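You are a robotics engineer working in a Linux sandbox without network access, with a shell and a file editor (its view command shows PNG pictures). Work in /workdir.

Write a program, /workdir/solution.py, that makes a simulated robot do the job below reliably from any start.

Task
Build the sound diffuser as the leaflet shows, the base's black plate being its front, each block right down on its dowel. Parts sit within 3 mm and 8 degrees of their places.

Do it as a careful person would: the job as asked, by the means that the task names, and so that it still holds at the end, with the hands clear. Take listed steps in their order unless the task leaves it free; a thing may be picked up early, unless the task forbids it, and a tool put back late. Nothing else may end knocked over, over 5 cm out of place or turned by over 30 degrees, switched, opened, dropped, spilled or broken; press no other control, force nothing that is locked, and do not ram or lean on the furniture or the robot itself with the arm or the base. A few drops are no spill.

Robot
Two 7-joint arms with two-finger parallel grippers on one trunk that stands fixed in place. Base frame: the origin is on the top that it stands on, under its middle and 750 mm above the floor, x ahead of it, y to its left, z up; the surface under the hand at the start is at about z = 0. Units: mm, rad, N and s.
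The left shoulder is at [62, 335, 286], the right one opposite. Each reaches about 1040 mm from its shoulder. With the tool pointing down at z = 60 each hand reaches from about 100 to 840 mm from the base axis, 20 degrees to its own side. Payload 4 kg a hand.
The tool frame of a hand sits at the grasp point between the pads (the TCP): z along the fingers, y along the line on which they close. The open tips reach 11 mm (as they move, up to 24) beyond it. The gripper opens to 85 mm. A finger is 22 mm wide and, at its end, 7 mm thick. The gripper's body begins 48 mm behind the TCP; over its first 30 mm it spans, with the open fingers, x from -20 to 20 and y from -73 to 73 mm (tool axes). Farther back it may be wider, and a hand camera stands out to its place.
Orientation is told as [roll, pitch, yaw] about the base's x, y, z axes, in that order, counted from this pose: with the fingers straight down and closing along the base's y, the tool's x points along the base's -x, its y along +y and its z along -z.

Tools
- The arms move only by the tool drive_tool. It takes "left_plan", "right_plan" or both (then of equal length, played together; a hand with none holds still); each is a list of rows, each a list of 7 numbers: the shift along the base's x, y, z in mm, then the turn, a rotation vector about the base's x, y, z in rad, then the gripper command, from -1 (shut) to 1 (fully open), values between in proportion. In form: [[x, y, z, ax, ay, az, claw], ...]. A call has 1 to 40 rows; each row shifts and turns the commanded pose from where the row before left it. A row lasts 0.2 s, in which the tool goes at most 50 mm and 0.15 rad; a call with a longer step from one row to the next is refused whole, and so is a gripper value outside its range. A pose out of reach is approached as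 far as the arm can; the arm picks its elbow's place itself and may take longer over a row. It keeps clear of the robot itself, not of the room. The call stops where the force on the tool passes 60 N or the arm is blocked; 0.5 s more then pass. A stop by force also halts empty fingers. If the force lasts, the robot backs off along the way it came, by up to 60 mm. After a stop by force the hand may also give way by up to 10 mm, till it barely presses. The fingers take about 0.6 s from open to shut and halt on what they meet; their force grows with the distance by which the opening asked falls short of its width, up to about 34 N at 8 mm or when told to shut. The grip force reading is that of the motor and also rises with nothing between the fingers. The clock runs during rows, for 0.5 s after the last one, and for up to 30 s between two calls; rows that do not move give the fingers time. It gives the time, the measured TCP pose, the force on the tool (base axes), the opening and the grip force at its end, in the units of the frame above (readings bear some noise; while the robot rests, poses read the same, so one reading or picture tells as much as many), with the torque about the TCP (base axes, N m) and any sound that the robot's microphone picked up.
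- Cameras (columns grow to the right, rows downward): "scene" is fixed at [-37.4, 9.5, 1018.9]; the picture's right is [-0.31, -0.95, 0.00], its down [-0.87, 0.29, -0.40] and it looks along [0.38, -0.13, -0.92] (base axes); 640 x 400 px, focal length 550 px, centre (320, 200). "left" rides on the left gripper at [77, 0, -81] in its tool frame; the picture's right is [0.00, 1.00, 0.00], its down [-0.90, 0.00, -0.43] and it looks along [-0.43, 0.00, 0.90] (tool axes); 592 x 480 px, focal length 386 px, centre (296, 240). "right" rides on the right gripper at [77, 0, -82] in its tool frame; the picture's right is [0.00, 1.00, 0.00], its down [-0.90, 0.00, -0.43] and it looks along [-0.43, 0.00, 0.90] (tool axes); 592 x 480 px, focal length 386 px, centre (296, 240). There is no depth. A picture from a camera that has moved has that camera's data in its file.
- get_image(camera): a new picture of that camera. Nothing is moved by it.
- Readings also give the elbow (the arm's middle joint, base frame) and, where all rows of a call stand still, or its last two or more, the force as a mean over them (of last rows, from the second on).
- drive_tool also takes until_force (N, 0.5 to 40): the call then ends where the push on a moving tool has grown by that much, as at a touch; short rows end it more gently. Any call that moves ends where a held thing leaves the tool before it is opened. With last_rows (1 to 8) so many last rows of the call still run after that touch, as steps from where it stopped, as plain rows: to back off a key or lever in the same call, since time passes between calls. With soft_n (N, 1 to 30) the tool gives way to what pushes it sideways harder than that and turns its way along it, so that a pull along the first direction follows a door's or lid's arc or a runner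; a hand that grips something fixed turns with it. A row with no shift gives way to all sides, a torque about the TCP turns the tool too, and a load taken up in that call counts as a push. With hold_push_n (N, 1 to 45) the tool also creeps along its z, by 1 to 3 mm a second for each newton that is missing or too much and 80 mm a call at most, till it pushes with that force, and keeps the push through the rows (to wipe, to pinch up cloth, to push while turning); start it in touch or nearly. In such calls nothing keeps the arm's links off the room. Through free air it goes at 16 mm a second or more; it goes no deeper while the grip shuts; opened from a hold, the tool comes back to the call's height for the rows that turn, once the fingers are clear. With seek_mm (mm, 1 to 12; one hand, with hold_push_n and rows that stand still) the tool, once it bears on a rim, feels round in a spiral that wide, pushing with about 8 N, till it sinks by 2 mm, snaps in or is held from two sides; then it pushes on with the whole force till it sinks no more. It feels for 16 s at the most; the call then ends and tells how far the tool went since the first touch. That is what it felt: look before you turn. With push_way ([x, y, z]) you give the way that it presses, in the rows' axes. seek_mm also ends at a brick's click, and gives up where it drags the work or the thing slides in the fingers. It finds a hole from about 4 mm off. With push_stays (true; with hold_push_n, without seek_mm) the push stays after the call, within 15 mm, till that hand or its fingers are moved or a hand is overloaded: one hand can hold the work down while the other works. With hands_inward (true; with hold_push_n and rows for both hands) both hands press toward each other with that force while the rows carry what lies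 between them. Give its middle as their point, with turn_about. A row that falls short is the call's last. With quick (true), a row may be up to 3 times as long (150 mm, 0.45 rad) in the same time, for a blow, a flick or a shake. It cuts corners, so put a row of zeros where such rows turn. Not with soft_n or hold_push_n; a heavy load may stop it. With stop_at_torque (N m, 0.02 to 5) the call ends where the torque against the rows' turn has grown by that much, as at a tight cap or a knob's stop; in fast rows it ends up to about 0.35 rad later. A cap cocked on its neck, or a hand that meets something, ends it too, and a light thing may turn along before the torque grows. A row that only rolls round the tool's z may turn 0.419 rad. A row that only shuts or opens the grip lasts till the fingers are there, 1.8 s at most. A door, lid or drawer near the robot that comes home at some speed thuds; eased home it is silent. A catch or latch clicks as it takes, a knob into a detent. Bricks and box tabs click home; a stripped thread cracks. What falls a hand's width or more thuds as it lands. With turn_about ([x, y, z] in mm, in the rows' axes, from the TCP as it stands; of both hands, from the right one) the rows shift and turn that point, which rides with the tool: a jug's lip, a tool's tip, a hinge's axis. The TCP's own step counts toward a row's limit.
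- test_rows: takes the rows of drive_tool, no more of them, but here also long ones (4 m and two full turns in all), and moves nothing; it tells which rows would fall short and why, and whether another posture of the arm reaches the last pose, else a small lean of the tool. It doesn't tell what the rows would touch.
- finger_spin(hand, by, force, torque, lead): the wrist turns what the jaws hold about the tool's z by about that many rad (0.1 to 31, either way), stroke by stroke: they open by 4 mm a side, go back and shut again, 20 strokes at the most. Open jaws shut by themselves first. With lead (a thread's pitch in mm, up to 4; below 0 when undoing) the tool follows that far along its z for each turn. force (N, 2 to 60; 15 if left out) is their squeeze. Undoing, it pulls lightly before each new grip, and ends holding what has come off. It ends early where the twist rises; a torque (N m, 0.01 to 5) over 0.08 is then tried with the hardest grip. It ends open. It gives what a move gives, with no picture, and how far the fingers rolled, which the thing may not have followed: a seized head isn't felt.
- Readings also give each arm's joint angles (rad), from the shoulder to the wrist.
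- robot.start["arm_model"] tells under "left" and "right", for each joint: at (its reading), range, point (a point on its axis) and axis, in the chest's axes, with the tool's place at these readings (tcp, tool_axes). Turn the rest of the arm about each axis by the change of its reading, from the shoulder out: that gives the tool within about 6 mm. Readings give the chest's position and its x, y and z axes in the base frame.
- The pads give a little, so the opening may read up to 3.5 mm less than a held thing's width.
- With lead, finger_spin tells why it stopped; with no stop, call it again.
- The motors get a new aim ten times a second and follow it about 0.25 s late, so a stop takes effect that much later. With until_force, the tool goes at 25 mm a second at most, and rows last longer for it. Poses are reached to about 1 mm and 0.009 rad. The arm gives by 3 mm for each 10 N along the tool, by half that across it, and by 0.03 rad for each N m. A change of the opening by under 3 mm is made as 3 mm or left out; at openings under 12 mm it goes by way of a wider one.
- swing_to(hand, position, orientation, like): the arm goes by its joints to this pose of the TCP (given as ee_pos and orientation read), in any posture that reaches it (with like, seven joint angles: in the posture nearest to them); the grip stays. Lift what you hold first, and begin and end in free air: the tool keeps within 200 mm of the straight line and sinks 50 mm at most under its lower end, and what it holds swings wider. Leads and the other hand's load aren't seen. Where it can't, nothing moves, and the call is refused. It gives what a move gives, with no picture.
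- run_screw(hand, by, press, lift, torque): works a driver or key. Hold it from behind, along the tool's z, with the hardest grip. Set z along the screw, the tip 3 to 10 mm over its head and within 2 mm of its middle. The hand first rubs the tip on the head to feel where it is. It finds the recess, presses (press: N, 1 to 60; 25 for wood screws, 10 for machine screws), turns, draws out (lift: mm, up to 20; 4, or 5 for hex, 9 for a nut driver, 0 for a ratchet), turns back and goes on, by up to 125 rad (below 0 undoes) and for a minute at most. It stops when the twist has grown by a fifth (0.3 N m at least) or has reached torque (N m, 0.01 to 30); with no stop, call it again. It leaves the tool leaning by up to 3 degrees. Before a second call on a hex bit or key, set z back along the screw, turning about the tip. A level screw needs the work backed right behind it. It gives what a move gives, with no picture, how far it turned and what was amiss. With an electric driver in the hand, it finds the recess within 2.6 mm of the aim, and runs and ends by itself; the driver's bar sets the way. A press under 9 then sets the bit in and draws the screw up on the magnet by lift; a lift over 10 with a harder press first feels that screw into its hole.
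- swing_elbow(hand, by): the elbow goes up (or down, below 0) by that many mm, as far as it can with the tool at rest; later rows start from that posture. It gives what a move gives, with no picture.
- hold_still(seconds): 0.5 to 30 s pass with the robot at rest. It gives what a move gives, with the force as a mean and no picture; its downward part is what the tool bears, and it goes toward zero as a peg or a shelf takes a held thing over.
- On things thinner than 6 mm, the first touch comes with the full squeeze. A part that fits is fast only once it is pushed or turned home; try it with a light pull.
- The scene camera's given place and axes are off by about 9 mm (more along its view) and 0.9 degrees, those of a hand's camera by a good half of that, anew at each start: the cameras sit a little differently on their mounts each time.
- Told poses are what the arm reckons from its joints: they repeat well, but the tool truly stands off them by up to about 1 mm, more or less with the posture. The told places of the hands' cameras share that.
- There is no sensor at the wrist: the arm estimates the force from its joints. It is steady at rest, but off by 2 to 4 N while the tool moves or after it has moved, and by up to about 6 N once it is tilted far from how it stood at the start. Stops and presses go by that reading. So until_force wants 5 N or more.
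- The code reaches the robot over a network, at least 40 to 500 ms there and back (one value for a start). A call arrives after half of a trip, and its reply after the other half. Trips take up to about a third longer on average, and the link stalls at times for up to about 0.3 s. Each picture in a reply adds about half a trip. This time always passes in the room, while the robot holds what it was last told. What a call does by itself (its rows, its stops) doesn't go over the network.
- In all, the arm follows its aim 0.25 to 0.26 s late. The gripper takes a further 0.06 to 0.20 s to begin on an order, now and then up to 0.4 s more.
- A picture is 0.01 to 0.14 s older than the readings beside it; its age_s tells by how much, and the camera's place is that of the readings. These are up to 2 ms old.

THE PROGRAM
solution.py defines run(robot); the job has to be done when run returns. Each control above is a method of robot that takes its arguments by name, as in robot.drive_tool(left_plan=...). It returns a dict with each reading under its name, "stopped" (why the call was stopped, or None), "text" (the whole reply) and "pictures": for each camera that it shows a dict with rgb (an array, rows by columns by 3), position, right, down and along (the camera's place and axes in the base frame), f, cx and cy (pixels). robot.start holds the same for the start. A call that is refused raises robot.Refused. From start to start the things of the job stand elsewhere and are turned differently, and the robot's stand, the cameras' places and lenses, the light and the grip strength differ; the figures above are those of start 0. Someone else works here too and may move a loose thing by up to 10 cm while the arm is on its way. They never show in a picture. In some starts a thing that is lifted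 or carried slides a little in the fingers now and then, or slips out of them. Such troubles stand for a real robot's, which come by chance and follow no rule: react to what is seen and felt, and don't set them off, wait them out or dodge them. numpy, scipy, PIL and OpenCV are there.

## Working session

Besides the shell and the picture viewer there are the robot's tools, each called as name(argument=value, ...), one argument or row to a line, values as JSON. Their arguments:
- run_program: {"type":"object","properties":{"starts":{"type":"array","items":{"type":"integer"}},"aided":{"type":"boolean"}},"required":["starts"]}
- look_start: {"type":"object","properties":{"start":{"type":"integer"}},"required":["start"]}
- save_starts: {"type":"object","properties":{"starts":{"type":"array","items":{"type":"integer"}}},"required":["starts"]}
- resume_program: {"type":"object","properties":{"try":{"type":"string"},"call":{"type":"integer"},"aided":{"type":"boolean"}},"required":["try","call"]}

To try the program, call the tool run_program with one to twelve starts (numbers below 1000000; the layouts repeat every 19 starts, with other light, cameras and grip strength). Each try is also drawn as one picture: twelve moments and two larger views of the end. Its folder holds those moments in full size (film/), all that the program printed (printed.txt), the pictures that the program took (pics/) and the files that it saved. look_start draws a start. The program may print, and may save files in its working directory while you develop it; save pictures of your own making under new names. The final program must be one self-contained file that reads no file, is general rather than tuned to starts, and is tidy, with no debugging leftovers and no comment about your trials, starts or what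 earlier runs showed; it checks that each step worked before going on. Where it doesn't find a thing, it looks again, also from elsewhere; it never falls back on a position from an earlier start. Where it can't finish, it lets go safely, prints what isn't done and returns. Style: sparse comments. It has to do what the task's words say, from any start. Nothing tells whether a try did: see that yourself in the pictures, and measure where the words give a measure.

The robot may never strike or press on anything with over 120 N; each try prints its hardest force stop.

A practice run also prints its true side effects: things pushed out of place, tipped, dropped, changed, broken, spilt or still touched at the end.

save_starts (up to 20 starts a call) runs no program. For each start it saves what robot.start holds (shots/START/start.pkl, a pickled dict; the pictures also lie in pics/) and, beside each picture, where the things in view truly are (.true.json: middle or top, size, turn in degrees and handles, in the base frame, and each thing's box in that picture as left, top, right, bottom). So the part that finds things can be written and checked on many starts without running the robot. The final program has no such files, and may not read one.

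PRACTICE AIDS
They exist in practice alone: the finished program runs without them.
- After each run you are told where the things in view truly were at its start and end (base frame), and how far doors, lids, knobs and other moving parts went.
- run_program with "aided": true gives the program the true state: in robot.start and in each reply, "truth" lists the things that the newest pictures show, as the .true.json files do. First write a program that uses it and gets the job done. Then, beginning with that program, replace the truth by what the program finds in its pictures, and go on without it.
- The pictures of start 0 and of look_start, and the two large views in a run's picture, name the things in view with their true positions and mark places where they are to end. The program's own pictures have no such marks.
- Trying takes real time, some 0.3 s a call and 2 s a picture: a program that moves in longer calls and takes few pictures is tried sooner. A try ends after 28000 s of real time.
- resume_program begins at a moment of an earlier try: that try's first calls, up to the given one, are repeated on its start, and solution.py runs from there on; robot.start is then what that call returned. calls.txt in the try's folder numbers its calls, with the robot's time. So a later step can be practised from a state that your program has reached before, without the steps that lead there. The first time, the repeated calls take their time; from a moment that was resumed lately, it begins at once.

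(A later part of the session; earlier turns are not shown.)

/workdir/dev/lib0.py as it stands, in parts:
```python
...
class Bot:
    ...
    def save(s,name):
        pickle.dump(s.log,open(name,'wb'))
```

View /workdir/runs/003_start0/film.png

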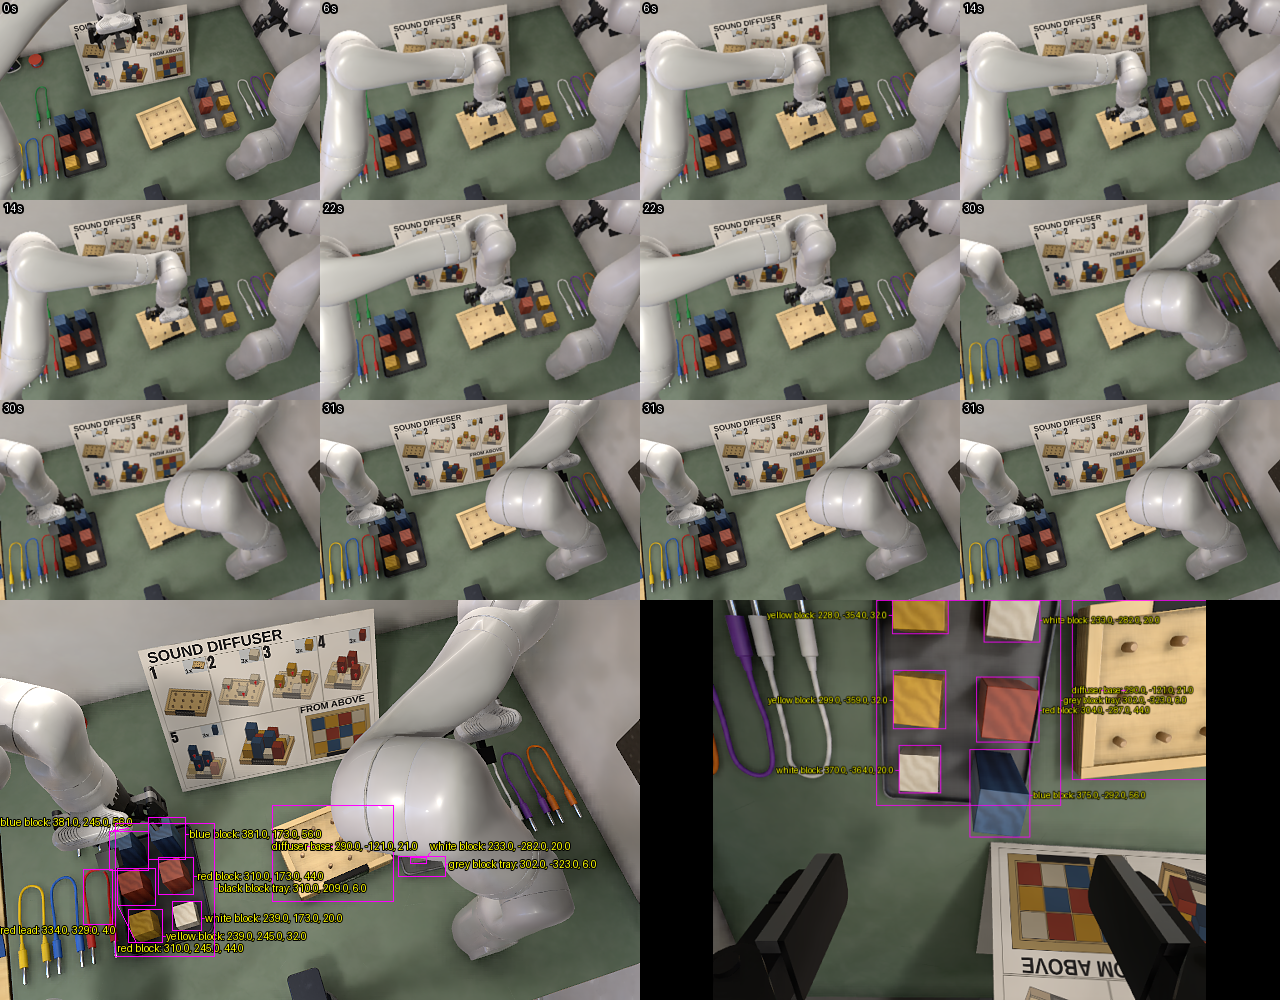

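```bash
cd /workdir; python3 -c "
from PIL import Image
fs=['002_left','004_left','007_left','009_left','014_left','019_left']
im=Image.new('RGB',(592*3,480*2))
for i,f in enumerate(fs):
    im.paste(Image.open(f'runs/003_start0/pics/{f}.png'),((i%3)*592,(i//3)*480))
im.save('dev/v.png')
"; cat runs/003_start0/pics/007_left.json
```

```text
{"position": [232.8, -118.5, 192.4], "right": [0.0007, 1.0, -0.0005], "down": [0.9032, -0.0004, 0.4292], "along": [0.4292, -0.0008, -0.9032], "f": 385.5, "cx": 296.0, "cy": 240.0, "age_s": 0.092}
```

View /workdir/dev/v.png

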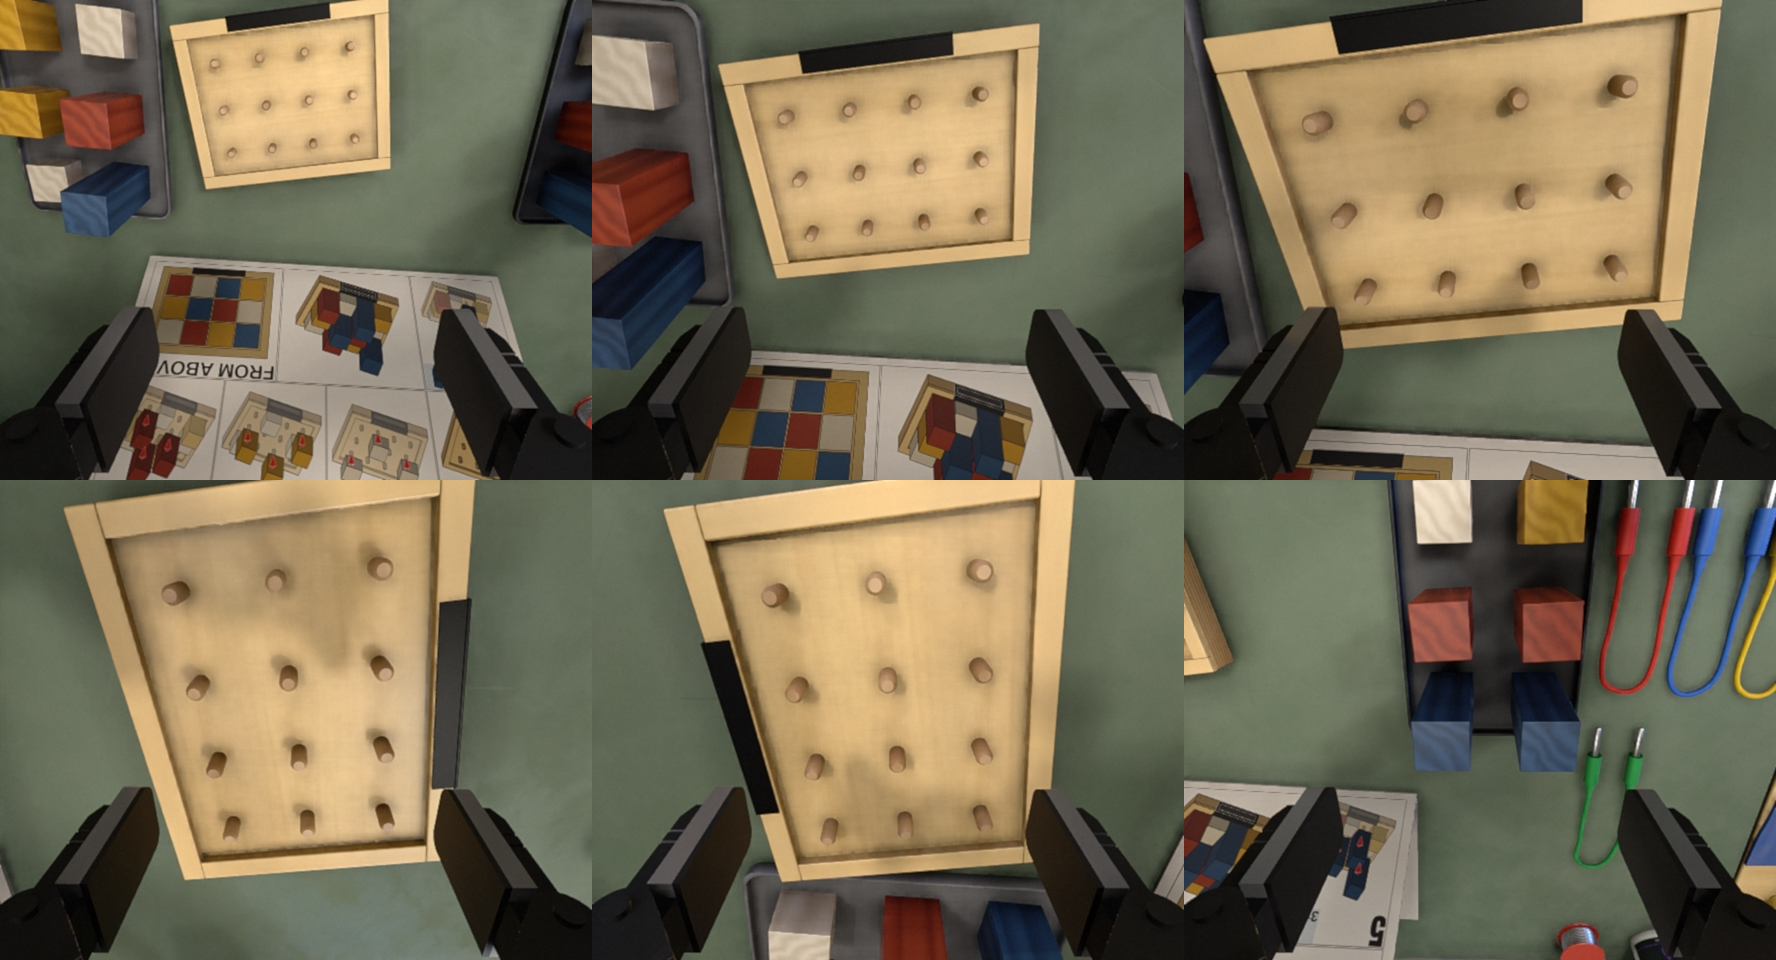

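```bash
cd /workdir; python3 -c "
from PIL import Image
im=Image.open('runs/003_start0/pics/007_left.png').resize((1776,1440),Image.BICUBIC).crop((0,0,1776,1100))
im.save('dev/v.png')
"
```

```text
(no output)
```

View /workdir/dev/v.png

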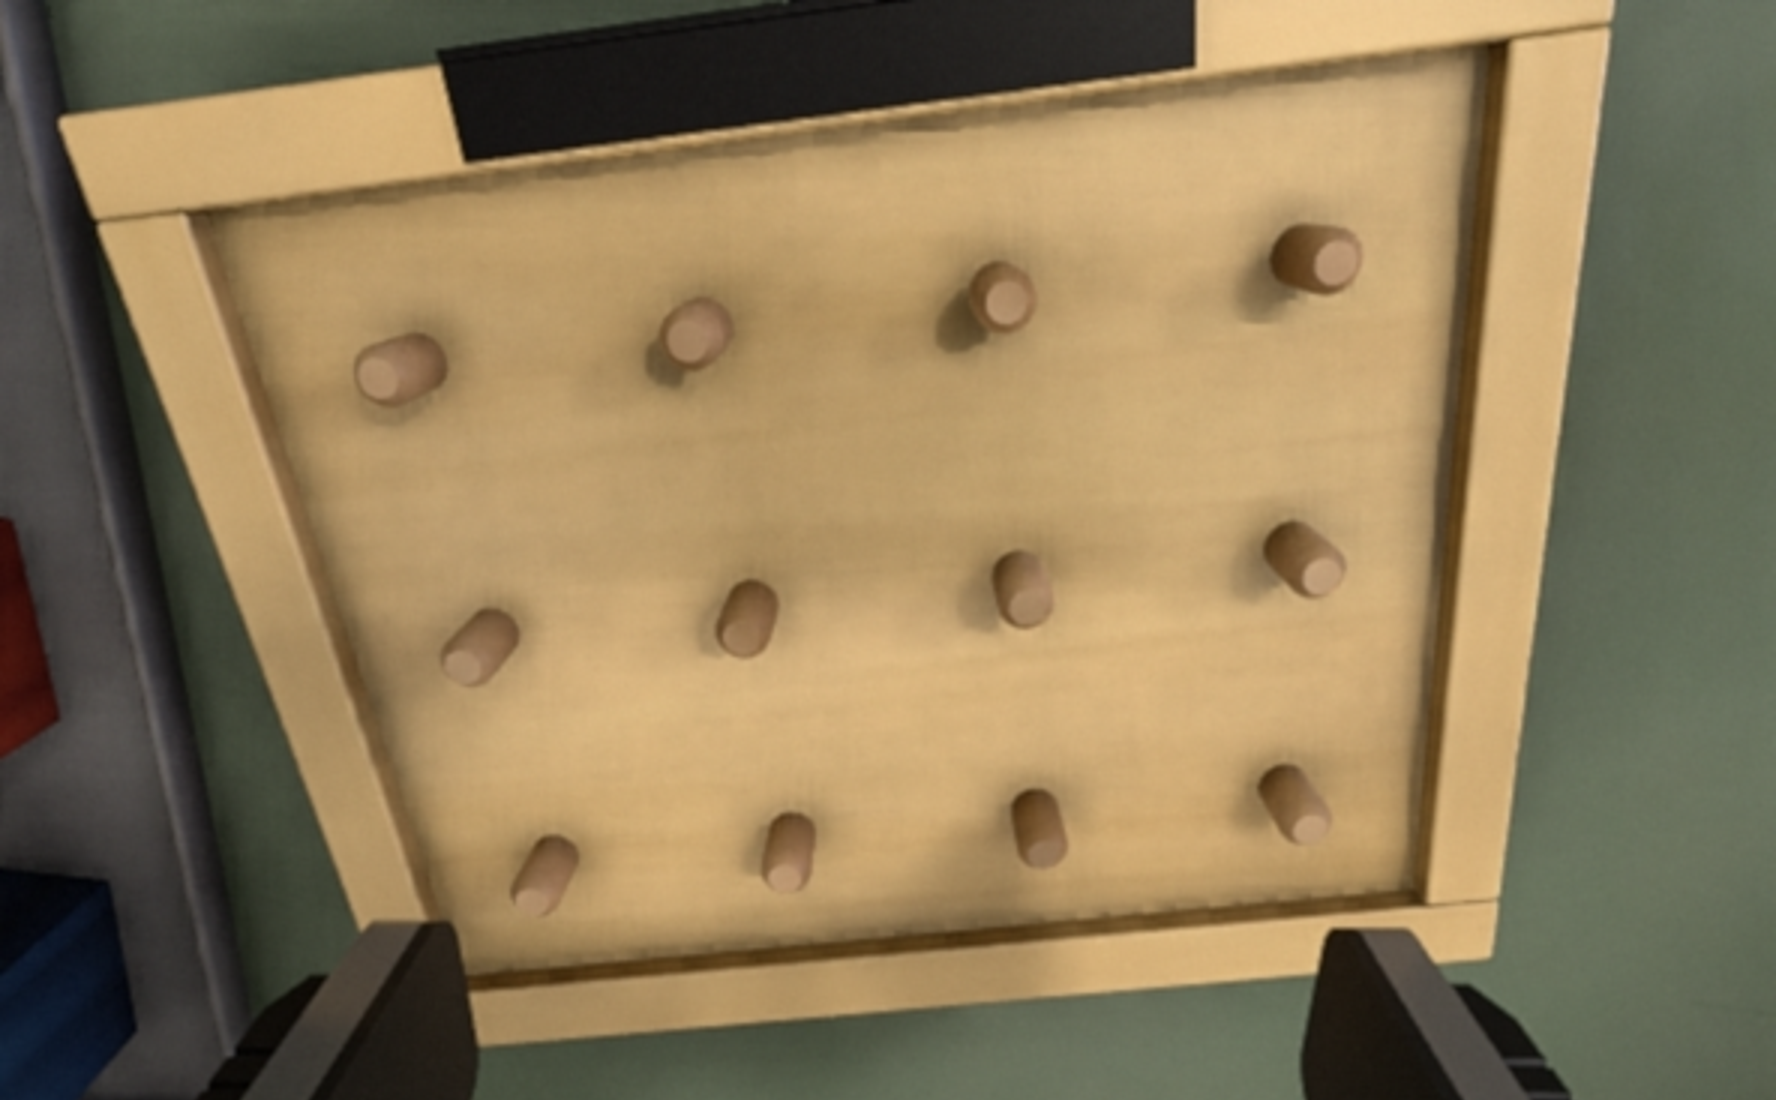

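```bash
cd /workdir; cat > dev/ba0.py <<'EOF'
import json,numpy as np
from scipy.optimize import least_squares
from scipy.spatial.transform import Rotation as Rot
def cam(f):
    d=json.load(open(f'runs/003_start0/pics/{f}_left.json'))
    R=np.array([d['right'],d['down'],d['along']]).T
    return np.array(d['position']),R,d['f']
obs=[]
def add(f,kind,idx,u,v,s=1,o=(0,0)): obs.append((f,kind,idx,(u-o[0]+.5)/s,(v-o[1]+.5)/s))
tips=[[(378,375),(690,340),(1005,298),(1337,260)],[(463,665),(742,635),(1027,603),(1321,575)],[(533,897),(786,871),(1044,848),(1310,825)]]
for i in range(3):
    for j in range(4): add('007','tip',(i-1,j-1.5),*tips[i][j],3)
add('007','out',(-1,-1),59,118,3);add('007','out',(1,1),1493,957,3)
add('007','in',(-1,-1),188,214,3);add('007','in',(-1,1),1508,42,3);add('007','in',(1,1),1424,903,3)
add('007','fl',(1,1),1412,893,3);add('007','fl',(-1,1),1480,54,3)
for idx,p in {(1,1.5):(1284,790),(1,-1.5):(555,858),(0,1.5):(1291,548),(0,-1.5):(492,636),(1,.5):(1035,812),(1,-.5):(791,836)}.items(): add('007','foot',idx,*p,3)
add('007','pl',(-1,-1),438,50,3);add('007','pi',(-1,-1),465,161,3);add('007','pi',(-1,1),1196,66,3)
o=(592,0)
for idx,p in {(-1,-1):(719,65),(-1,1):(1039,24),(1,1):(1029,253),(1,-1):(777,278)}.items(): add('004','out',idx,*p,1,o)
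for idx,p in {(-1,-1):(170,26),(1,1):(390,168),(1,-1):(206,189)}.items(): add('002','out',idx,*p)
o=(0,480)
for idx,p in {(1,-1):(64,507),(1,1):(185,879)}.items(): add('009','out',idx,*p,1,o)
T={(1,-1.5):(171,595),(0,-1.5):(275,582),(-1,-1.5):(383,569),(1,1.5):(229,834),(0,1.5):(308,829),(-1,1.5):(388,823)}
for idx,p in T.items(): add('009','tip',idx,*p,1,o)
o=(592,480)
for idx,p in {(-1,1):(664,510),(-1,-1):(783,882)}.items(): add('014','out',idx,*p,1,o)
T={(-1,1.5):(771,597),(0,1.5):(875,584),(1,1.5):(984,572),(-1,-1.5):(827,838),(0,-1.5):(905,831),(1,-1.5):(985,825)}
for idx,p in T.items(): add('014','tip',idx,*p,1,o)
names='x y yaw dx dy dz rx ry rz pitch ztip zrim hx ihx ihy zfl plx ply pix'.split()
x0=np.array([290,-121,.12,0,0,0,0,0,0,40,42,40,74,61,81,30,76,45,62.])
def res(x):
    P=dict(zip(names,x)); r=[]
    for f,k,(a,b),u,v in obs:
        p={'tip':(a*P['pitch'],b*P['pitch'],P['ztip']),'foot':(a*P['pitch'],b*P['pitch'],P['zfl']),'out':(a*P['hx'],b*94,P['zrim']),'in':(a*P['ihx'],b*P['ihy'],P['zrim']),'fl':(a*P['ihx'],b*P['ihy'],P['zfl']),'pl':(a*P['plx'],b*P['ply'],42),'pi':(a*P['pix'],b*P['ply'],42)}[k]
        w=Rot.from_euler('z',P['yaw']).apply(p)+[P['x'],P['y'],0]
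        c,R,F=cam(f)
        c=c+R@x[3:6]; R=R@Rot.from_rotvec(x[6:9]).as_matrix()
        q=R.T@(w-c); r+= [296+F*q[0]/q[2]-u,240+F*q[1]/q[2]-v]
    return np.r_[r,x[3:6]/5,x[6:9]/.009,(P['zrim']-41)/1]
s=least_squares(res,x0)
print(dict(zip(names,np.round(s.x,3).tolist())),np.sqrt(np.mean(s.fun**2)))
print(np.round(np.sqrt(np.diag(np.linalg.inv(s.jac.T@s.jac)))*.5,3))
EOF
python3 dev/ba0.py
```

```text
{'x': 290.801, 'y': -120.104, 'yaw': 0.117, 'dx': 0.358, 'dy': 4.384, 'dz': -6.586, 'rx': 0.002, 'ry': -0.007, 'rz': -0.007, 'pitch': 40.322, 'ztip': 46.637, 'zrim': 40.793, 'hx': 73.745, 'ihx': 61.71, 'ihy': 81.748, 'zfl': 35.384, 'plx': 75.719, 'ply': 44.756, 'pix': 63.687} 0.7247992631498034
[0.044 0.047 0.003 0.269 0.274 0.457 0.001 0.002 0.003 0.054 0.519 0.479
 0.099 0.11  0.121 0.532 0.183 0.183 0.139]
```

```bash
cd /workdir; cat > dev/tri.py <<'EOF'
import pickle,numpy as np
def ray(s,u,v):
    p=pickle.load(open(f'shots/{s}/start.pkl','rb'))['pictures']['scene']
    d=p['along']+p['right']*(u-p['cx'])/p['f']+p['down']*(v-p['cy'])/p['f']
    return p['position'],d/np.linalg.norm(d)
def tri(L):
    A=np.zeros((3,3));b=np.zeros(3)
    for s,u,v,*o in L:
        c,d=ray(s,u,v); c=c+(o[0] if o else 0); M=np.eye(3)-np.outer(d,d); A+=M;b+=M@c
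    return np.round(np.linalg.solve(A,b))
def onz(s,u,v,z=0):
    c,d=ray(s,u,v); return np.round(c+d*(z-c[2])/d[2])
print('shelf corner',tri([(2,168,143),(9,147,117),(17,97,118,np.array([50,-50,0])),(13,42,68),(15,45,60)]))
for s,u,v in ((0,480,12),(1,395,58),(3,493,77),(7,339,91),(10,341,42),(12,333,103),(13,311,128),(15,303,133),(11,299,133)): print('corner',s,onz(s,u,v))
print('mast foot',tri([(13,384,277),(15,385,268),(11,385,252),(9,369,254),(2,388,262)]))
print('mast top',tri([(13,478,80),(15,473,47),(9,436,98),(2,454,117)]))
print('bracket tip',tri([(13,360,267),(15,362,260),(11,360,240),(1,392,320),(7,380,314)]))
print('leaflet',onz(1,188,235),onz(1,347,153))
print('leaflet top',tri([(1,121,90),(11,153,150,np.array([13,-11,0]))]))
EOF
python3 dev/tri.py; python3 -c "
from PIL import Image
a=Image.open('shots/4/pics/000_scene.png').crop((160,0,400,110)).resize((960,440),Image.BICUBIC)
b=Image.open('shots/10/pics/000_scene.png').crop((170,0,330,150)).resize((640,600),Image.BICUBIC)
c=Image.open('shots/0/pics/000_scene.png').crop((150,0,310,120)).resize((640,480),Image.BICUBIC)
im=Image.new('RGB',(1600,920));im.paste(a,(0,0));im.paste(b,(960,0));im.paste(c,(0,440));im.save('dev/v.png')"
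```

```text
shelf corner [444. 494. 750.]
corner 0 [ 727. -643.    0.]
corner 1 [ 763. -640.    0.]
corner 3 [ 706. -615.    0.]
corner 7 [ 760. -669.    0.]
corner 10 [ 722. -688.    0.]
corner 12 [ 765. -629.    0.]
corner 13 [ 748. -665.    0.]
corner 15 [ 781. -679.    0.]
corner 11 [ 812. -693.   -0.]
mast foot [-46.  64. 171.]
mast top [-210.  115.  791.]
bracket tip [ 64. -15. 114.]
leaflet [496. 144.   0.] [ 510. -270.    0.]
leaflet top [673. 150. 273.]
```

View /workdir/dev/v.png

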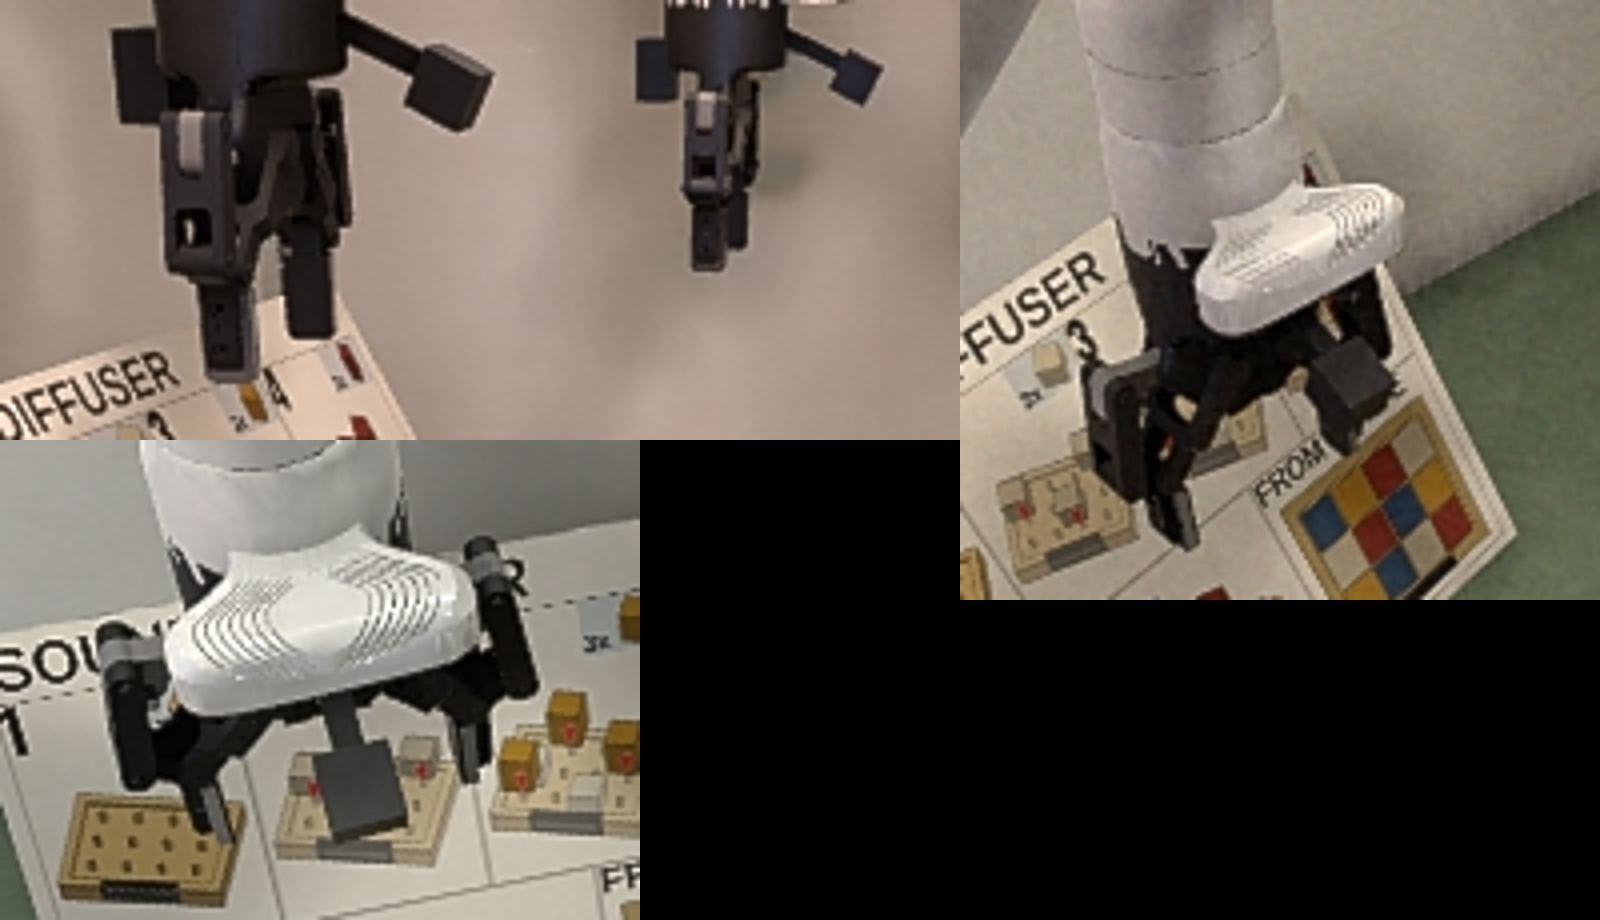

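```bash
cd /workdir; cat > dev/lib1.py <<'EOF'
import pickle, time
import numpy as np
from scipy.spatial.transform import Rotation as Rot
R0=np.diag([-1.,1.,-1.])
SH={'left':np.array([60,330,286.]),'right':np.array([60,-330,286.])}
D=np.pi/180
def Rz(a): return Rot.from_euler('z',a).as_matrix()
def Ry(a): return Rot.from_euler('y',a).as_matrix()
def wrap(a): return (a+np.pi)%(2*np.pi)-np.pi
class Bot:
    def __init__(s,robot):
        s.r=robot; s.last=robot.start; s.grip={'left':1,'right':1}; s.log=[]
    def pose(s,h):
        return np.array(s.last[h+'_ee_pos']), Rot.from_euler('xyz',s.last[h+'_orientation']).as_matrix()@R0
    def yaw(s,h):
        p,R=s.pose(h); y=np.arctan2(-R[0,1],R[1,1])
        w=p-310*R[:,2]-SH[h]; az=np.arctan2(w[1],w[0]); q=s.last[h+'_joint angles'][6]
        g=np.pi+az+(q if h=='right' else -q)
        return g+wrap(y-g)
    def rows(s,h,p,yaw,tilt=0,step=45,grip=None):
        p0,Ra=s.pose(h); y0=s.yaw(h)
        d=np.array(p)-p0
        E0=Rz(-y0)@Ra; E1=Ry(tilt)@R0; w=Rot.from_matrix(E1@E0.T).as_rotvec()
        n=int(max(1,np.ceil(np.linalg.norm(d)/step),np.ceil((abs(yaw-y0)+np.linalg.norm(w))/0.145)))
        if grip is not None: s.grip[h]=grip
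        out=[];Rp=Ra
        for i in range(1,n+1):
            Rn=Rz(y0+(yaw-y0)*i/n)@Rot.from_rotvec(w*i/n).as_matrix()@E0
            out.append([*map(float,d/n),*map(float,Rot.from_matrix(Rn@Rp.T).as_rotvec()),float(s.grip[h])]); Rp=Rn
        return out
    def show(s,h,t=''):
        l=s.last
        print(h,t,'->',l[h+'_ee_pos'],l[h+'_orientation'],l['stopped'],'t',l['t'],'F',l[h+'_ft_force'],'w',l[h+'_gripper_width'],l[h+'_gripper_force'],'q',l[h+'_joint angles'],'el',l[h+'_elbow'])
    def go(s,h,p,yaw,tilt=0,step=45,grip=None,**k):
        rows=s.rows(h,p,yaw*D,tilt*D,step,grip)
        for i in range(0,len(rows),40): s.last=s.r.drive_tool(**{h+'_plan':rows[i:i+40]},**k)
        s.show(h,f'go {np.round(p,1)} {yaw:.1f}')
        return s.last
    def rel(s,h,d,n=1,**k):
        s.last=s.r.drive_tool(**{h+'_plan':[[*map(float,np.array(d)/n),0,0,0,s.grip[h]]]*n},**k)
        s.show(h,f'rel {d}')
        return s.last
    def claw(s,h,g):
        s.grip[h]=g; s.rel(h,(0,0,0))
    def pic(s,c,tag=''):
        r=s.r.get_image(camera=c)
        s.log.append((c,tag,r,s.last)); 
        return r
    def save(s,name):
        pickle.dump(s.log,open(name,'wb'))
EOF
cat dev/lib1.py > solution.py; cat >> solution.py <<'EOF'
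def run(robot):
    b=Bot(robot)
    print(b.yaw('left')/D,b.yaw('right')/D)
    b.go('left',(380,480,320),200)
    b.go('right',(330,-200,300),180)
    b.go('right',(260,-120,200),180); b.pic('right')
    b.go('right',(260,-120,130),180); b.pic('right')
    b.go('right',(290,-140,130),270); b.pic('right')
    b.go('right',(239,173,180),361); b.pic('right')
    b.go('right',(239,173,90),361,grip=0.35); b.pic('right')
    for i in range(2): b.rel('right',(0,0,0))
    b.rel('right',(1,0,0));b.rel('right',(0.5,0,0));b.rel('right',(0,-0.5,0));b.rel('right',(0,-0.3,0))
    b.go('right',(239,173,90),361);b.go('right',(239,173,90),361)
    b.go('right',(239,173,38),361,step=10,until_force=8); b.pic('right')
    b.claw('right',-1); b.pic('right')
    b.go('right',(239,173,140),361,step=20); b.pic('right')
    print(robot.test_rows(right_plan=[[-100,120,0,0,0,0,-1],[0,0,-100,0,0,0,-1]]))
    b.go('right',(300,-60,200),270)
    b.go('right',(300,-60,260),270,80); 
    b.go('left',(300,130,220),270+0,40); b.pic('left'); b.pic('scene')
    b.go('left',(380,480,320),200)
    b.go('right',(300,-60,200),270)
    a=6.7*D; c=np.array([290.8,-120.1,0])+Rz(a)@[0,60.5,0]
    b.go('right',c+[0,0,100],276.7); b.pic('right')
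    for off in ((0,0),(1.5,0),(3,0),(-1.5,0),(-3,0),(0,-1.5),(0,-3),(5,0)):
        print('off',off)
        q=c+Rz(a)@[*off,0]
        b.go('right',q+[0,0,84],276.7,step=15)
        b.go('right',q+[0,0,84],276.7,step=15)
        b.go('right',q+[0,0,58],276.7,step=3,until_force=10)
        if off==(0,0): b.pic('right')
        b.rel('right',(0,0,20),2)
    b.save('log.pkl')
EOF
```

```text
(no output)
```

run_program(
  starts=[0],
  aided=true,
)

```text
start 0: the program ran to its end; ended at 116 s after 69 calls; force stops 0; side effects: diffuser block is still touched; picture: runs/004_start0/film.png
truly, at the start (base frame, mm): diffuser base middle [290.0, -121.0, 21.0], turned -83.0 degrees; yellow block middle [239.0, 245.0, 32.0], turned -88.0 degrees; blue block middle [381.0, 245.0, 56.0], turned -90.0 degrees; white block middle [233.0, -282.0, 20.0], turned -96.0 degrees; red block middle [310.0, 245.0, 44.0], turned -87.0 degrees; white block middle [239.0, 173.0, 20.0], turned -89.0 degrees; red block middle [304.0, -287.0, 44.0], turned -95.0 degrees; blue block middle [375.0, -292.0, 56.0], turned -97.0 degrees; yellow block middle [228.0, -354.0, 32.0], turned -92.0 degrees; blue block middle [381.0, 173.0, 56.0], turned -90.0 degrees; yellow block middle [299.0, -359.0, 32.0], turned -96.0 degrees; red block middle [310.0, 173.0, 44.0], turned -87.0 degrees; white block middle [370.0, -364.0, 20.0], turned -93.0 degrees; purple lead middle [334.0, -541.0, 4.0]; white lead middle [335.0, -481.0, 4.0]; orange lead middle [334.0, -601.0, 4.0]
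truly, at the end (base frame, mm): diffuser base middle [290.0, -120.0, 21.0], turned -83.0 degrees; yellow block middle [239.0, 245.0, 32.0], turned -88.0 degrees; blue block middle [381.0, 245.0, 56.0], turned -90.0 degrees; white block middle [233.0, -282.0, 20.0], turned -96.0 degrees; red block middle [310.0, 245.0, 44.0], turned -87.0 degrees; white block middle [289.0, -59.0, 78.0], turned -173.0 degrees; red block middle [304.0, -287.0, 44.0], turned -95.0 degrees; blue block middle [375.0, -292.0, 56.0], turned -97.0 degrees; yellow block middle [228.0, -354.0, 32.0], turned -92.0 degrees; blue block middle [381.0, 173.0, 56.0], turned -90.0 degrees; yellow block middle [299.0, -359.0, 32.0], turned -96.0 degrees; red block middle [310.0, 173.0, 44.0], turned -87.0 degrees; white block middle [370.0, -364.0, 20.0], turned -93.0 degrees; grey block tray middle [302.0, -323.0, 6.0], turned -94.0 degrees; leaflet middle [577.0, -83.0, 133.0], turned -94.0 degrees; black block tray middle [310.0, 209.0, 6.0], turned -90.0 degrees
9, 84.5] [0.004, -0.002, -1.449] None t 100.3 F [-1.6, 1.8, -1.0] w 38.0 34.4 q [0.548, 0.51, -0.442, 2.124, 0.394, 0.585, 0.419] el [236.0, -230.0, 655.0]
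right go [283.9 -61.5  58. ] 276.7 -> [283.1, -61.5, 61.5] [0.004, -0.002, -1.459] None t 103.0 F [-2.9, 0.3, 6.8] w 38.0 33.9 q [0.585, 0.559, -0.393, 2.149, 0.436, 0.51, 0.374] el [247.0, -213.1, 643.8]
right rel (0, 0, 20) -> [283.1, -61.7, 78.1] [-0.002, 0.002, -1.456] None t 104.3 F [-1.4, 0.6, -1.9] w 38.0 33.6 q [0.546, 0.524, -0.436, 2.133, 0.4, 0.564, 0.414] el [241.0, -227.0, 651.9]
off (0, -3)
right go [284.1 -63.   84. ] 276.7 -> [284.6, -63.0, 83.9] [-0.002, 0.002, -1.457] None t 105.4 F [-0.9, 0.8, -1.7] w 38.0 33.8 q [0.531, 0.51, -0.447, 2.128, 0.387, 0.583, 0.428] el [238.0, -232.1, 653.9]
right go [284.1 -63.   84. ] 276.7 -> [283.2, -62.7, 83.4] [0.005, -0.002, -1.447] None t 106.6 F [-1.7, 1.2, -2.1] w 38.0 33.7 q [0.546, 0.508, -0.44, 2.133, 0.4, 0.578, 0.417] el [236.0, -230.1, 655.0]
right go [284.1 -63.   58. ] 276.7 -> [283.7, -62.0, 73.6] [0.003, 0.004, -1.456] stopped in row 6 (right hand): the force on the tool changed by as much as was asked; the commanded pose now lies on the row's line, as far along as the tool got t 108.8 F [-0.9, 1.6, -1.5] w 38.0 33.8 q [0.559, 0.529, -0.422, 2.142, 0.414, 0.543, 0.398] el [241.0, -223.9, 649.9]
right rel (0, 0, 20) -> [283.6, -62.7, 94.5] [0.004, -0.003, -1.456] None t 110.2 F [-2.3, 0.3, -2.0] w 38.0 34.1 q [0.529, 0.485, -0.461, 2.119, 0.375, 0.616, 0.433] el [230.1, -237.8, 659.0]
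off (5, 0)
right go [288.7 -59.4  84. ] 276.7 -> [289.0, -59.8, 82.9] [-0.005, 0.0, -1.456] None t 111.3 F [-1.6, 0.5, -2.1] w 38.0 33.9 q [0.529, 0.522, -0.449, 2.107, 0.389, 0.595, 0.435] el [242.0, -230.1, 651.9]
right go [288.7 -59.4  84. ] 276.7 -> [289.2, -59.1, 84.8] [-0.005, 0.0, -1.456] None t 112.5 F [-1.7, 1.0, -1.1] w 38.0 33.9 q [0.529, 0.518, -0.45, 2.105, 0.386, 0.6, 0.436] el [241.0, -231.0, 653.1]
right go [288.7 -59.4  58. ] 276.7 -> [288.4, -59.4, 75.4] [0.0, 0.002, -1.448] stopped in row 6 (right hand): the force on the tool changed by as much as was asked; the commanded pose now lies on the row's line, as far along as the tool got t 114.6 F [-1.0, 0.1, -0.7] w 38.0 33.7 q [0.545, 0.536, -0.433, 2.121, 0.408, 0.564, 0.419] el [245.0, -225.0, 649.0]
right rel (0, 0, 20) -> [288.5, -59.8, 96.1] [0.002, 0.003, -1.448] None t 116.0 F [-0.8, 0.6, -1.6] w 38.0 33.8 q [0.513, 0.49, -0.469, 2.101, 0.372, 0.627, 0.454] el [232.9, -239.1, 658.1]
```

```bash
cd /workdir; sed -e 's/stopped in row \([0-9]*\).*tool got/STOP\1/' -e 's/ q \[.*//' runs/004_start0/printed.txt; grep -E "go \[(380|239 173 180|260|290)" runs/004_start0/printed.txt | sed 's/.* q / q /'; ls runs/004_start0/pics/*.png; python3 -c "
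from PIL import Image
import glob
fs=sorted(glob.glob('runs/004_start0/pics/*.png'))[3:]
fs=[f for f in fs if 'scene' not in f][2:]
im=Image.new('RGB',(592*3,480*3))
for i,f in enumerate(fs[:9]):
    im.paste(Image.open(f),((i%3)*592,(i//3)*480))
im.save('dev/v.png')
"
```

```text
0.1141331906510221 0.11459155902615202
left go [380 480 320] 200.0 -> [379.3, 481.3, 320.9] [0.0, -0.002, -2.789] None t 5.9 F [0.1, -1.2, -0.1] w 85.2 0.0
right go [ 330 -200  300] 180.0 -> [330.6, -198.9, 300.2] [0.002, 0.003, -3.14] None t 11.3 F [0.7, 0.8, -2.9] w 85.2 0.0
right go [ 260 -120  200] 180.0 -> [259.2, -120.4, 200.5] [-0.002, -0.004, 3.138] None t 13.2 F [-2.2, -0.4, -0.6] w 85.2 0.1
right go [ 260 -120  130] 180.0 -> [260.4, -120.7, 129.6] [-0.002, -0.003, -3.136] None t 15.2 F [-1.3, 2.0, 0.0] w 85.2 0.0
right go [ 290 -140  130] 270.0 -> [290.8, -139.9, 129.8] [0.003, 0.002, -1.569] None t 19.0 F [-1.1, 1.2, 0.3] w 85.2 0.1
right go [239 173 180] 361.0 -> [237.8, 172.5, 180.3] [-0.01, 0.002, 0.015] None t 22.9 F [-2.0, 0.8, -1.1] w 85.2 0.1
right go [239 173  90] 361.0 -> [239.8, 173.3, 89.6] [0.009, 0.004, 0.012] None t 25.1 F [-2.4, 1.4, -0.6] w 57.2 0.1
right rel (0, 0, 0) -> [239.9, 173.1, 89.9] [0.01, 0.004, 0.012] None t 26.9 F [-2.3, 0.3, -0.7] w 57.2 0.1
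right rel (0, 0, 0) -> [239.9, 173.2, 89.9] [0.01, 0.004, 0.012] None t 28.0 F [-2.5, 0.2, -0.9] w 57.2 0.1
right rel (1, 0, 0) -> [241.0, 172.8, 89.8] [0.01, 0.004, 0.012] None t 29.1 F [-2.2, 0.0, -1.2] w 57.2 0.1
right rel (0.5, 0, 0) -> [240.9, 172.9, 89.8] [0.01, 0.004, 0.012] None t 30.3 F [-2.1, 0.0, -1.3] w 57.2 0.0
right rel (0, -0.5, 0) -> [240.9, 172.8, 89.8] [0.01, 0.004, 0.012] None t 31.4 F [-2.1, 0.0, -1.4] w 57.2 0.1
right rel (0, -0.3, 0) -> [240.9, 172.8, 89.8] [0.01, 0.004, 0.012] None t 32.5 F [-2.0, 0.0, -1.4] w 57.2 0.1
right go [239 173  90] 361.0 -> [239.4, 172.3, 89.8] [0.0, -0.001, 0.021] None t 33.7 F [-2.6, -0.1, -1.2] w 57.2 0.0
right go [239 173  90] 361.0 -> [238.7, 173.6, 90.8] [0.0, -0.001, 0.021] None t 34.9 F [-0.8, 0.3, -1.0] w 57.2 0.0
right go [239 173  38] 361.0 -> [239.4, 172.5, 36.9] [-0.002, -0.002, 0.012] None t 37.9 F [-0.6, 0.9, 0.1] w 57.2 0.0
right rel (0, 0, 0) -> [239.6, 172.6, 37.4] [0.0, -0.002, 0.012] None t 40.6 F [-0.8, 0.9, 0.2] w 38.0 33.8
right go [239 173 140] 361.0 -> [238.9, 173.3, 140.6] [0.0, -0.002, 0.019] None t 43.4 F [-2.3, 0.7, -1.6] w 38.0 34.1
{'stopped': None, 'text': 'right hand would fall short: row 1, 2 (row 1: the arm would meet the other arm; short by 66.0 mm and 0.0 rad; no clear posture reaches the last pose from here; it does with the tool turned by [0.367, 0.384, 0.0] rad about the base axes)', 'right hand would fall short': 'row 1, 2 (row 1: the arm would meet the other arm; short by 66.0 mm and 0.0 rad; no clear posture reaches the last pose from here; it does with the tool turned by [0.367, 0.384, 0.0] rad about the base axes)', 'truth': [{'name': 'diffuser base', 'centre': [290.0, -121.0, 21.0], 'size': [188.0, 150.0, 42.0], 'yaw': -83.0, 'tilt': 0, 'foot_top_z': [0.0, 42.0]}, {'name': 'yellow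 block', 'centre': [239.0, 245.0, 32.0], 'size': [38.0, 38.0, 56.0], 'yaw': -88.0, 'tilt': 0, 'foot_top_z': [4.0, 60.0]}, {'name': 'blue block', 'centre': [381.0, 245.0, 56.0], 'size': [38.0, 38.0, 104.0], 'yaw': -90.0, 'tilt': 0, 'foot_top_z': [4.0, 108.0]}, {'name': 'white block', 'centre': [233.0, -282.0, 20.0], 'size': [38.0, 38.0, 32.0], 'yaw': -96.0, 'tilt': 0, 'foot_top_z': [4.0, 36.0]}, {'name': 'red block', 'centre': [310.0, 245.0, 44.0], 'size': [38.0, 38.0, 80.0], 'yaw': -87.0, 'tilt': 0, 'foot_top_z': [4.0, 84.0]}, {'name': 'white block', 'centre': [238.0, 173.0, 123.0], 'size': [38.0, 38.0, 32.0], 'yaw': -89.0, 'tilt': 0, 'foot_top_z': [107.0, 139.0]}, {'name': 'red block', 'centre': [304.0, -287.0, 44.0], 'size': [38.0, 38.0, 80.0], 'yaw': -95.0, 'tilt': 0, 'foot_top_z': [4.0, 84.0]}, {'name': 'blue block', 'centre': [375.0, -292.0, 56.0], 'size': [38.0, 38.0, 104.0], 'yaw': -97.0, 'tilt': 0, 'foot_top_z': [4.0, 108.0]}, {'name': 'yellow block', 'centre': [228.0, -354.0, 32.0], 'size': [38.0, 38.0, 56.0], 'yaw': -92.0, 'tilt': 0, 'foot_top_z': [4.0, 60.0]}, {'name': 'blue block', 'centre': [381.0, 173.0, 56.0], 'size': [38.0, 38.0, 104.0], 'yaw': -90.0, 'tilt': 0, 'foot_top_z': [4.0, 108.0]}, {'name': 'yellow block', 'centre': [299.0, -359.0, 32.0], 'size': [38.0, 38.0, 56.0], 'yaw': -96.0, 'tilt': 0, 'foot_top_z': [4.0, 60.0]}, {'name': 'red block', 'centre': [310.0, 173.0, 44.0], 'size': [38.0, 38.0, 80.0], 'yaw': -87.0, 'tilt': 0, 'foot_top_z': [4.0, 84.0]}, {'name': 'white block', 'centre': [370.0, -364.0, 20.0], 'size': [38.0, 38.0, 32.0], 'yaw': -93.0, 'tilt': 0, 'foot_top_z': [4.0, 36.0]}, {'name': 'black block tray', 'centre': [310.0, 209.0, 6.0], 'size': [155.0, 225.0, 12.0], 'yaw': -90.0, 'tilt': 0, 'foot_top_z': [0.0, 12.0]}, {'name': 'red plug',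 'centre': [242.0, 309.0, 7.0], 'size': [14.0, 14.0, 74.0], 'yaw': -90.0, 'tilt': 90, 'foot_top_z': [0.0, 14.0]}, {'name': 'red plug', 'centre': [242.0, 349.0, 7.0], 'size': [14.0, 14.0, 74.0], 'yaw': -90.0, 'tilt': 90, 'foot_top_z': [0.0, 14.0]}], 'pictures': {}}
right go [300 -60 200] 270.0 -> [300.5, -60.6, 200.0] [-0.002, 0.0, -1.574] None t 47.7 F [-1.5, 1.8, -2.3] w 38.0 33.6
right go [300 -60 260] 270.0 -> [299.5, -59.0, 235.0] [0.035, 0.883, -1.529] stopped in row 8 (right hand): the arm was blocked (upper arm on something outside); the commanded pose is now the measured one t 51.3 F [-1.1, -0.9, 0.5] w 38.0 33.6
left go [300 130 220] 270.0 -> [299.7, 129.6, 221.4] [0.002, 0.697, -1.576] None t 56.3 F [0.1, -0.2, -1.5] w 85.2 0.0
left go [380 480 320] 200.0 -> [379.6, 478.5, 319.0] [-0.002, -0.003, -2.791] None t 62.7 F [0.1, 0.9, 0.1] w 85.2 0.0
right go [300 -60 200] 270.0 -> [300.7, -59.7, 200.4] [0.002, 0.001, -1.569] None t 65.2 F [-2.0, 1.2, -0.3] w 38.0 33.7
right go [283.7 -60.  100. ] 276.7 -> [283.2, -60.6, 99.1] [-0.004, 0.002, -1.457] None t 66.8 F [-0.9, 0.5, -1.1] w 38.0 34.0
off (0, 0)
right go [283.7 -60.   84. ] 276.7 -> [283.4, -59.6, 84.3] [0.005, 0.0, -1.449] None t 68.8 F [-1.4, -0.4, -1.2] w 38.0 33.9
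right go [283.7 -60.   84. ] 276.7 -> [283.8, -59.1, 84.7] [-0.007, -0.004, -1.457] None t 69.9 F [-2.4, 1.9, -1.3] w 38.0 33.6
right go [283.7 -60.   58. ] 276.7 -> [283.2, -59.8, 75.5] [0.004, -0.001, -1.457] STOP6 t 72.0 F [-1.9, 0.0, -0.8] w 38.0 33.2
right rel (0, 0, 20) -> [283.8, -60.0, 95.5] [0.004, 0.0, -1.457] None t 74.0 F [-2.2, 0.8, -1.6] w 38.0 33.8
off (1.5, 0)
right go [285.2 -59.8  84. ] 276.7 -> [285.6, -60.8, 83.2] [-0.006, 0.0, -1.45] None t 75.2 F [0.3, -0.3, -0.9] w 38.0 33.6
right go [285.2 -59.8  84. ] 276.7 -> [284.8, -59.2, 84.1] [0.002, -0.004, -1.459] None t 76.3 F [-1.1, 1.0, -1.8] w 38.0 32.9
right go [285.2 -59.8  58. ] 276.7 -> [284.4, -59.2, 75.3] [0.003, 0.004, -1.451] STOP6 t 78.5 F [-1.7, 2.3, 0.3] w 38.0 33.4
right rel (0, 0, 20) -> [284.7, -58.8, 96.0] [0.005, 0.004, -1.451] None t 79.8 F [-1.6, 1.5, -1.2] w 38.0 33.9
off (3, 0)
right go [286.7 -59.7  84. ] 276.7 -> [287.4, -60.7, 83.6] [-0.007, 0.0, -1.452] None t 80.9 F [-1.5, 0.7, -1.2] w 38.0 33.8
right go [286.7 -59.7  84. ] 276.7 -> [286.4, -59.1, 83.8] [0.002, -0.004, -1.459] None t 82.1 F [-1.5, 0.5, -0.8] w 38.0 33.6
right go [286.7 -59.7  58. ] 276.7 -> [285.8, -59.7, 75.6] [0.0, -0.005, -1.459] STOP6 t 84.2 F [-1.9, 0.9, 0.9] w 38.0 34.1
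right rel (0, 0, 20) -> [285.9, -59.6, 95.6] [0.002, -0.004, -1.459] None t 85.5 F [-0.2, 0.9, -1.0] w 38.0 33.6
off (-1.5, 0)
right go [282.3 -60.2  84. ] 276.7 -> [281.4, -60.2, 84.2] [-0.002, 0.005, -1.45] None t 86.8 F [-2.2, 0.5, -1.6] w 38.0 33.9
right go [282.3 -60.2  84. ] 276.7 -> [283.3, -60.1, 84.0] [0.002, -0.005, -1.45] None t 88.0 F [-1.2, -0.7, -2.4] w 38.0 33.8
right go [282.3 -60.2  58. ] 276.7 -> [283.4, -61.4, 61.6] [0.004, 0.002, -1.459] STOP9 t 90.8 F [-0.6, 0.3, -1.1] w 38.0 33.4
right rel (0, 0, 20) -> [282.0, -60.2, 81.5] [-0.002, 0.002, -1.459] None t 92.2 F [-0.9, 1.0, -1.3] w 38.0 34.2
off (-3, 0)
right go [280.8 -60.4  84. ] 276.7 -> [282.0, -60.4, 83.7] [-0.004, 0.002, -1.45] None t 93.3 F [-1.4, 0.0, -0.9] w 38.0 33.7
right go [280.8 -60.4  84. ] 276.7 -> [280.9, -60.1, 84.2] [0.004, -0.002, -1.459] None t 94.4 F [-0.3, 0.7, -1.4] w 38.0 33.7
right go [280.8 -60.4  58. ] 276.7 -> [280.4, -59.7, 75.5] [0.004, -0.002, -1.459] STOP6 t 96.5 F [-1.2, 1.2, -0.1] w 38.0 33.9
right rel (0, 0, 20) -> [280.0, -60.1, 95.3] [0.004, -0.002, -1.45] None t 97.9 F [-2.4, 1.8, -2.3] w 38.0 33.5
off (0, -1.5)
right go [283.9 -61.5  84. ] 276.7 -> [284.2, -62.3, 84.0] [-0.005, 0.002, -1.459] None t 99.1 F [-1.6, 0.9, -1.7] w 38.0 34.1
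right go [283.9 -61.5  84. ] 276.7 -> [284.4, -60.9, 84.5] [0.004, -0.002, -1.449] None t 100.3 F [-1.6, 1.8, -1.0] w 38.0 34.4
right go [283.9 -61.5  58. ] 276.7 -> [283.1, -61.5, 61.5] [0.004, -0.002, -1.459] None t 103.0 F [-2.9, 0.3, 6.8] w 38.0 33.9
right rel (0, 0, 20) -> [283.1, -61.7, 78.1] [-0.002, 0.002, -1.456] None t 104.3 F [-1.4, 0.6, -1.9] w 38.0 33.6
off (0, -3)
right go [284.1 -63.   84. ] 276.7 -> [284.6, -63.0, 83.9] [-0.002, 0.002, -1.457] None t 105.4 F [-0.9, 0.8, -1.7] w 38.0 33.8
right go [284.1 -63.   84. ] 276.7 -> [283.2, -62.7, 83.4] [0.005, -0.002, -1.447] None t 106.6 F [-1.7, 1.2, -2.1] w 38.0 33.7
right go [284.1 -63.   58. ] 276.7 -> [283.7, -62.0, 73.6] [0.003, 0.004, -1.456] STOP6 t 108.8 F [-0.9, 1.6, -1.5] w 38.0 33.8
right rel (0, 0, 20) -> [283.6, -62.7, 94.5] [0.004, -0.003, -1.456] None t 110.2 F [-2.3, 0.3, -2.0] w 38.0 34.1
off (5, 0)
right go [288.7 -59.4  84. ] 276.7 -> [289.0, -59.8, 82.9] [-0.005, 0.0, -1.456] None t 111.3 F [-1.6, 0.5, -2.1] w 38.0 33.9
right go [288.7 -59.4  84. ] 276.7 -> [289.2, -59.1, 84.8] [-0.005, 0.0, -1.456] None t 112.5 F [-1.7, 1.0, -1.1] w 38.0 33.9
right go [288.7 -59.4  58. ] 276.7 -> [288.4, -59.4, 75.4] [0.0, 0.002, -1.448] STOP6 t 114.6 F [-1.0, 0.1, -0.7] w 38.0 33.7
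right rel (0, 0, 20) -> [288.5, -59.8, 96.1] [0.002, 0.003, -1.448] None t 116.0 F [-0.8, 0.6, -1.6] w 38.0 33.8
 q [-0.428, 0.113, 0.023, 1.693, -0.003, 1.337, 0.098] el [101.1, 354.9, 704.1]
 q [0.796, 0.798, -0.845, 1.347, 0.595, 1.267, 1.489] el [273.9, -123.0, 583.0]
 q [-0.632, 0.124, -0.222, 1.691, 0.03, 1.333, 0.054] el [98.0, 363.9, 703.9]
runs/004_start0/pics/000_left.png
runs/004_start0/pics/000_right.png
runs/004_start0/pics/000_scene.png
runs/004_start0/pics/006_right.png
runs/004_start0/pics/008_right.png
runs/004_start0/pics/011_right.png
runs/004_start0/pics/013_right.png
runs/004_start0/pics/016_right.png
runs/004_start0/pics/028_right.png
runs/004_start0/pics/030_right.png
runs/004_start0/pics/033_right.png
runs/004_start0/pics/040_left.png
runs/004_start0/pics/041_scene.png
runs/004_start0/pics/046_right.png
runs/004_start0/pics/051_right.png
```

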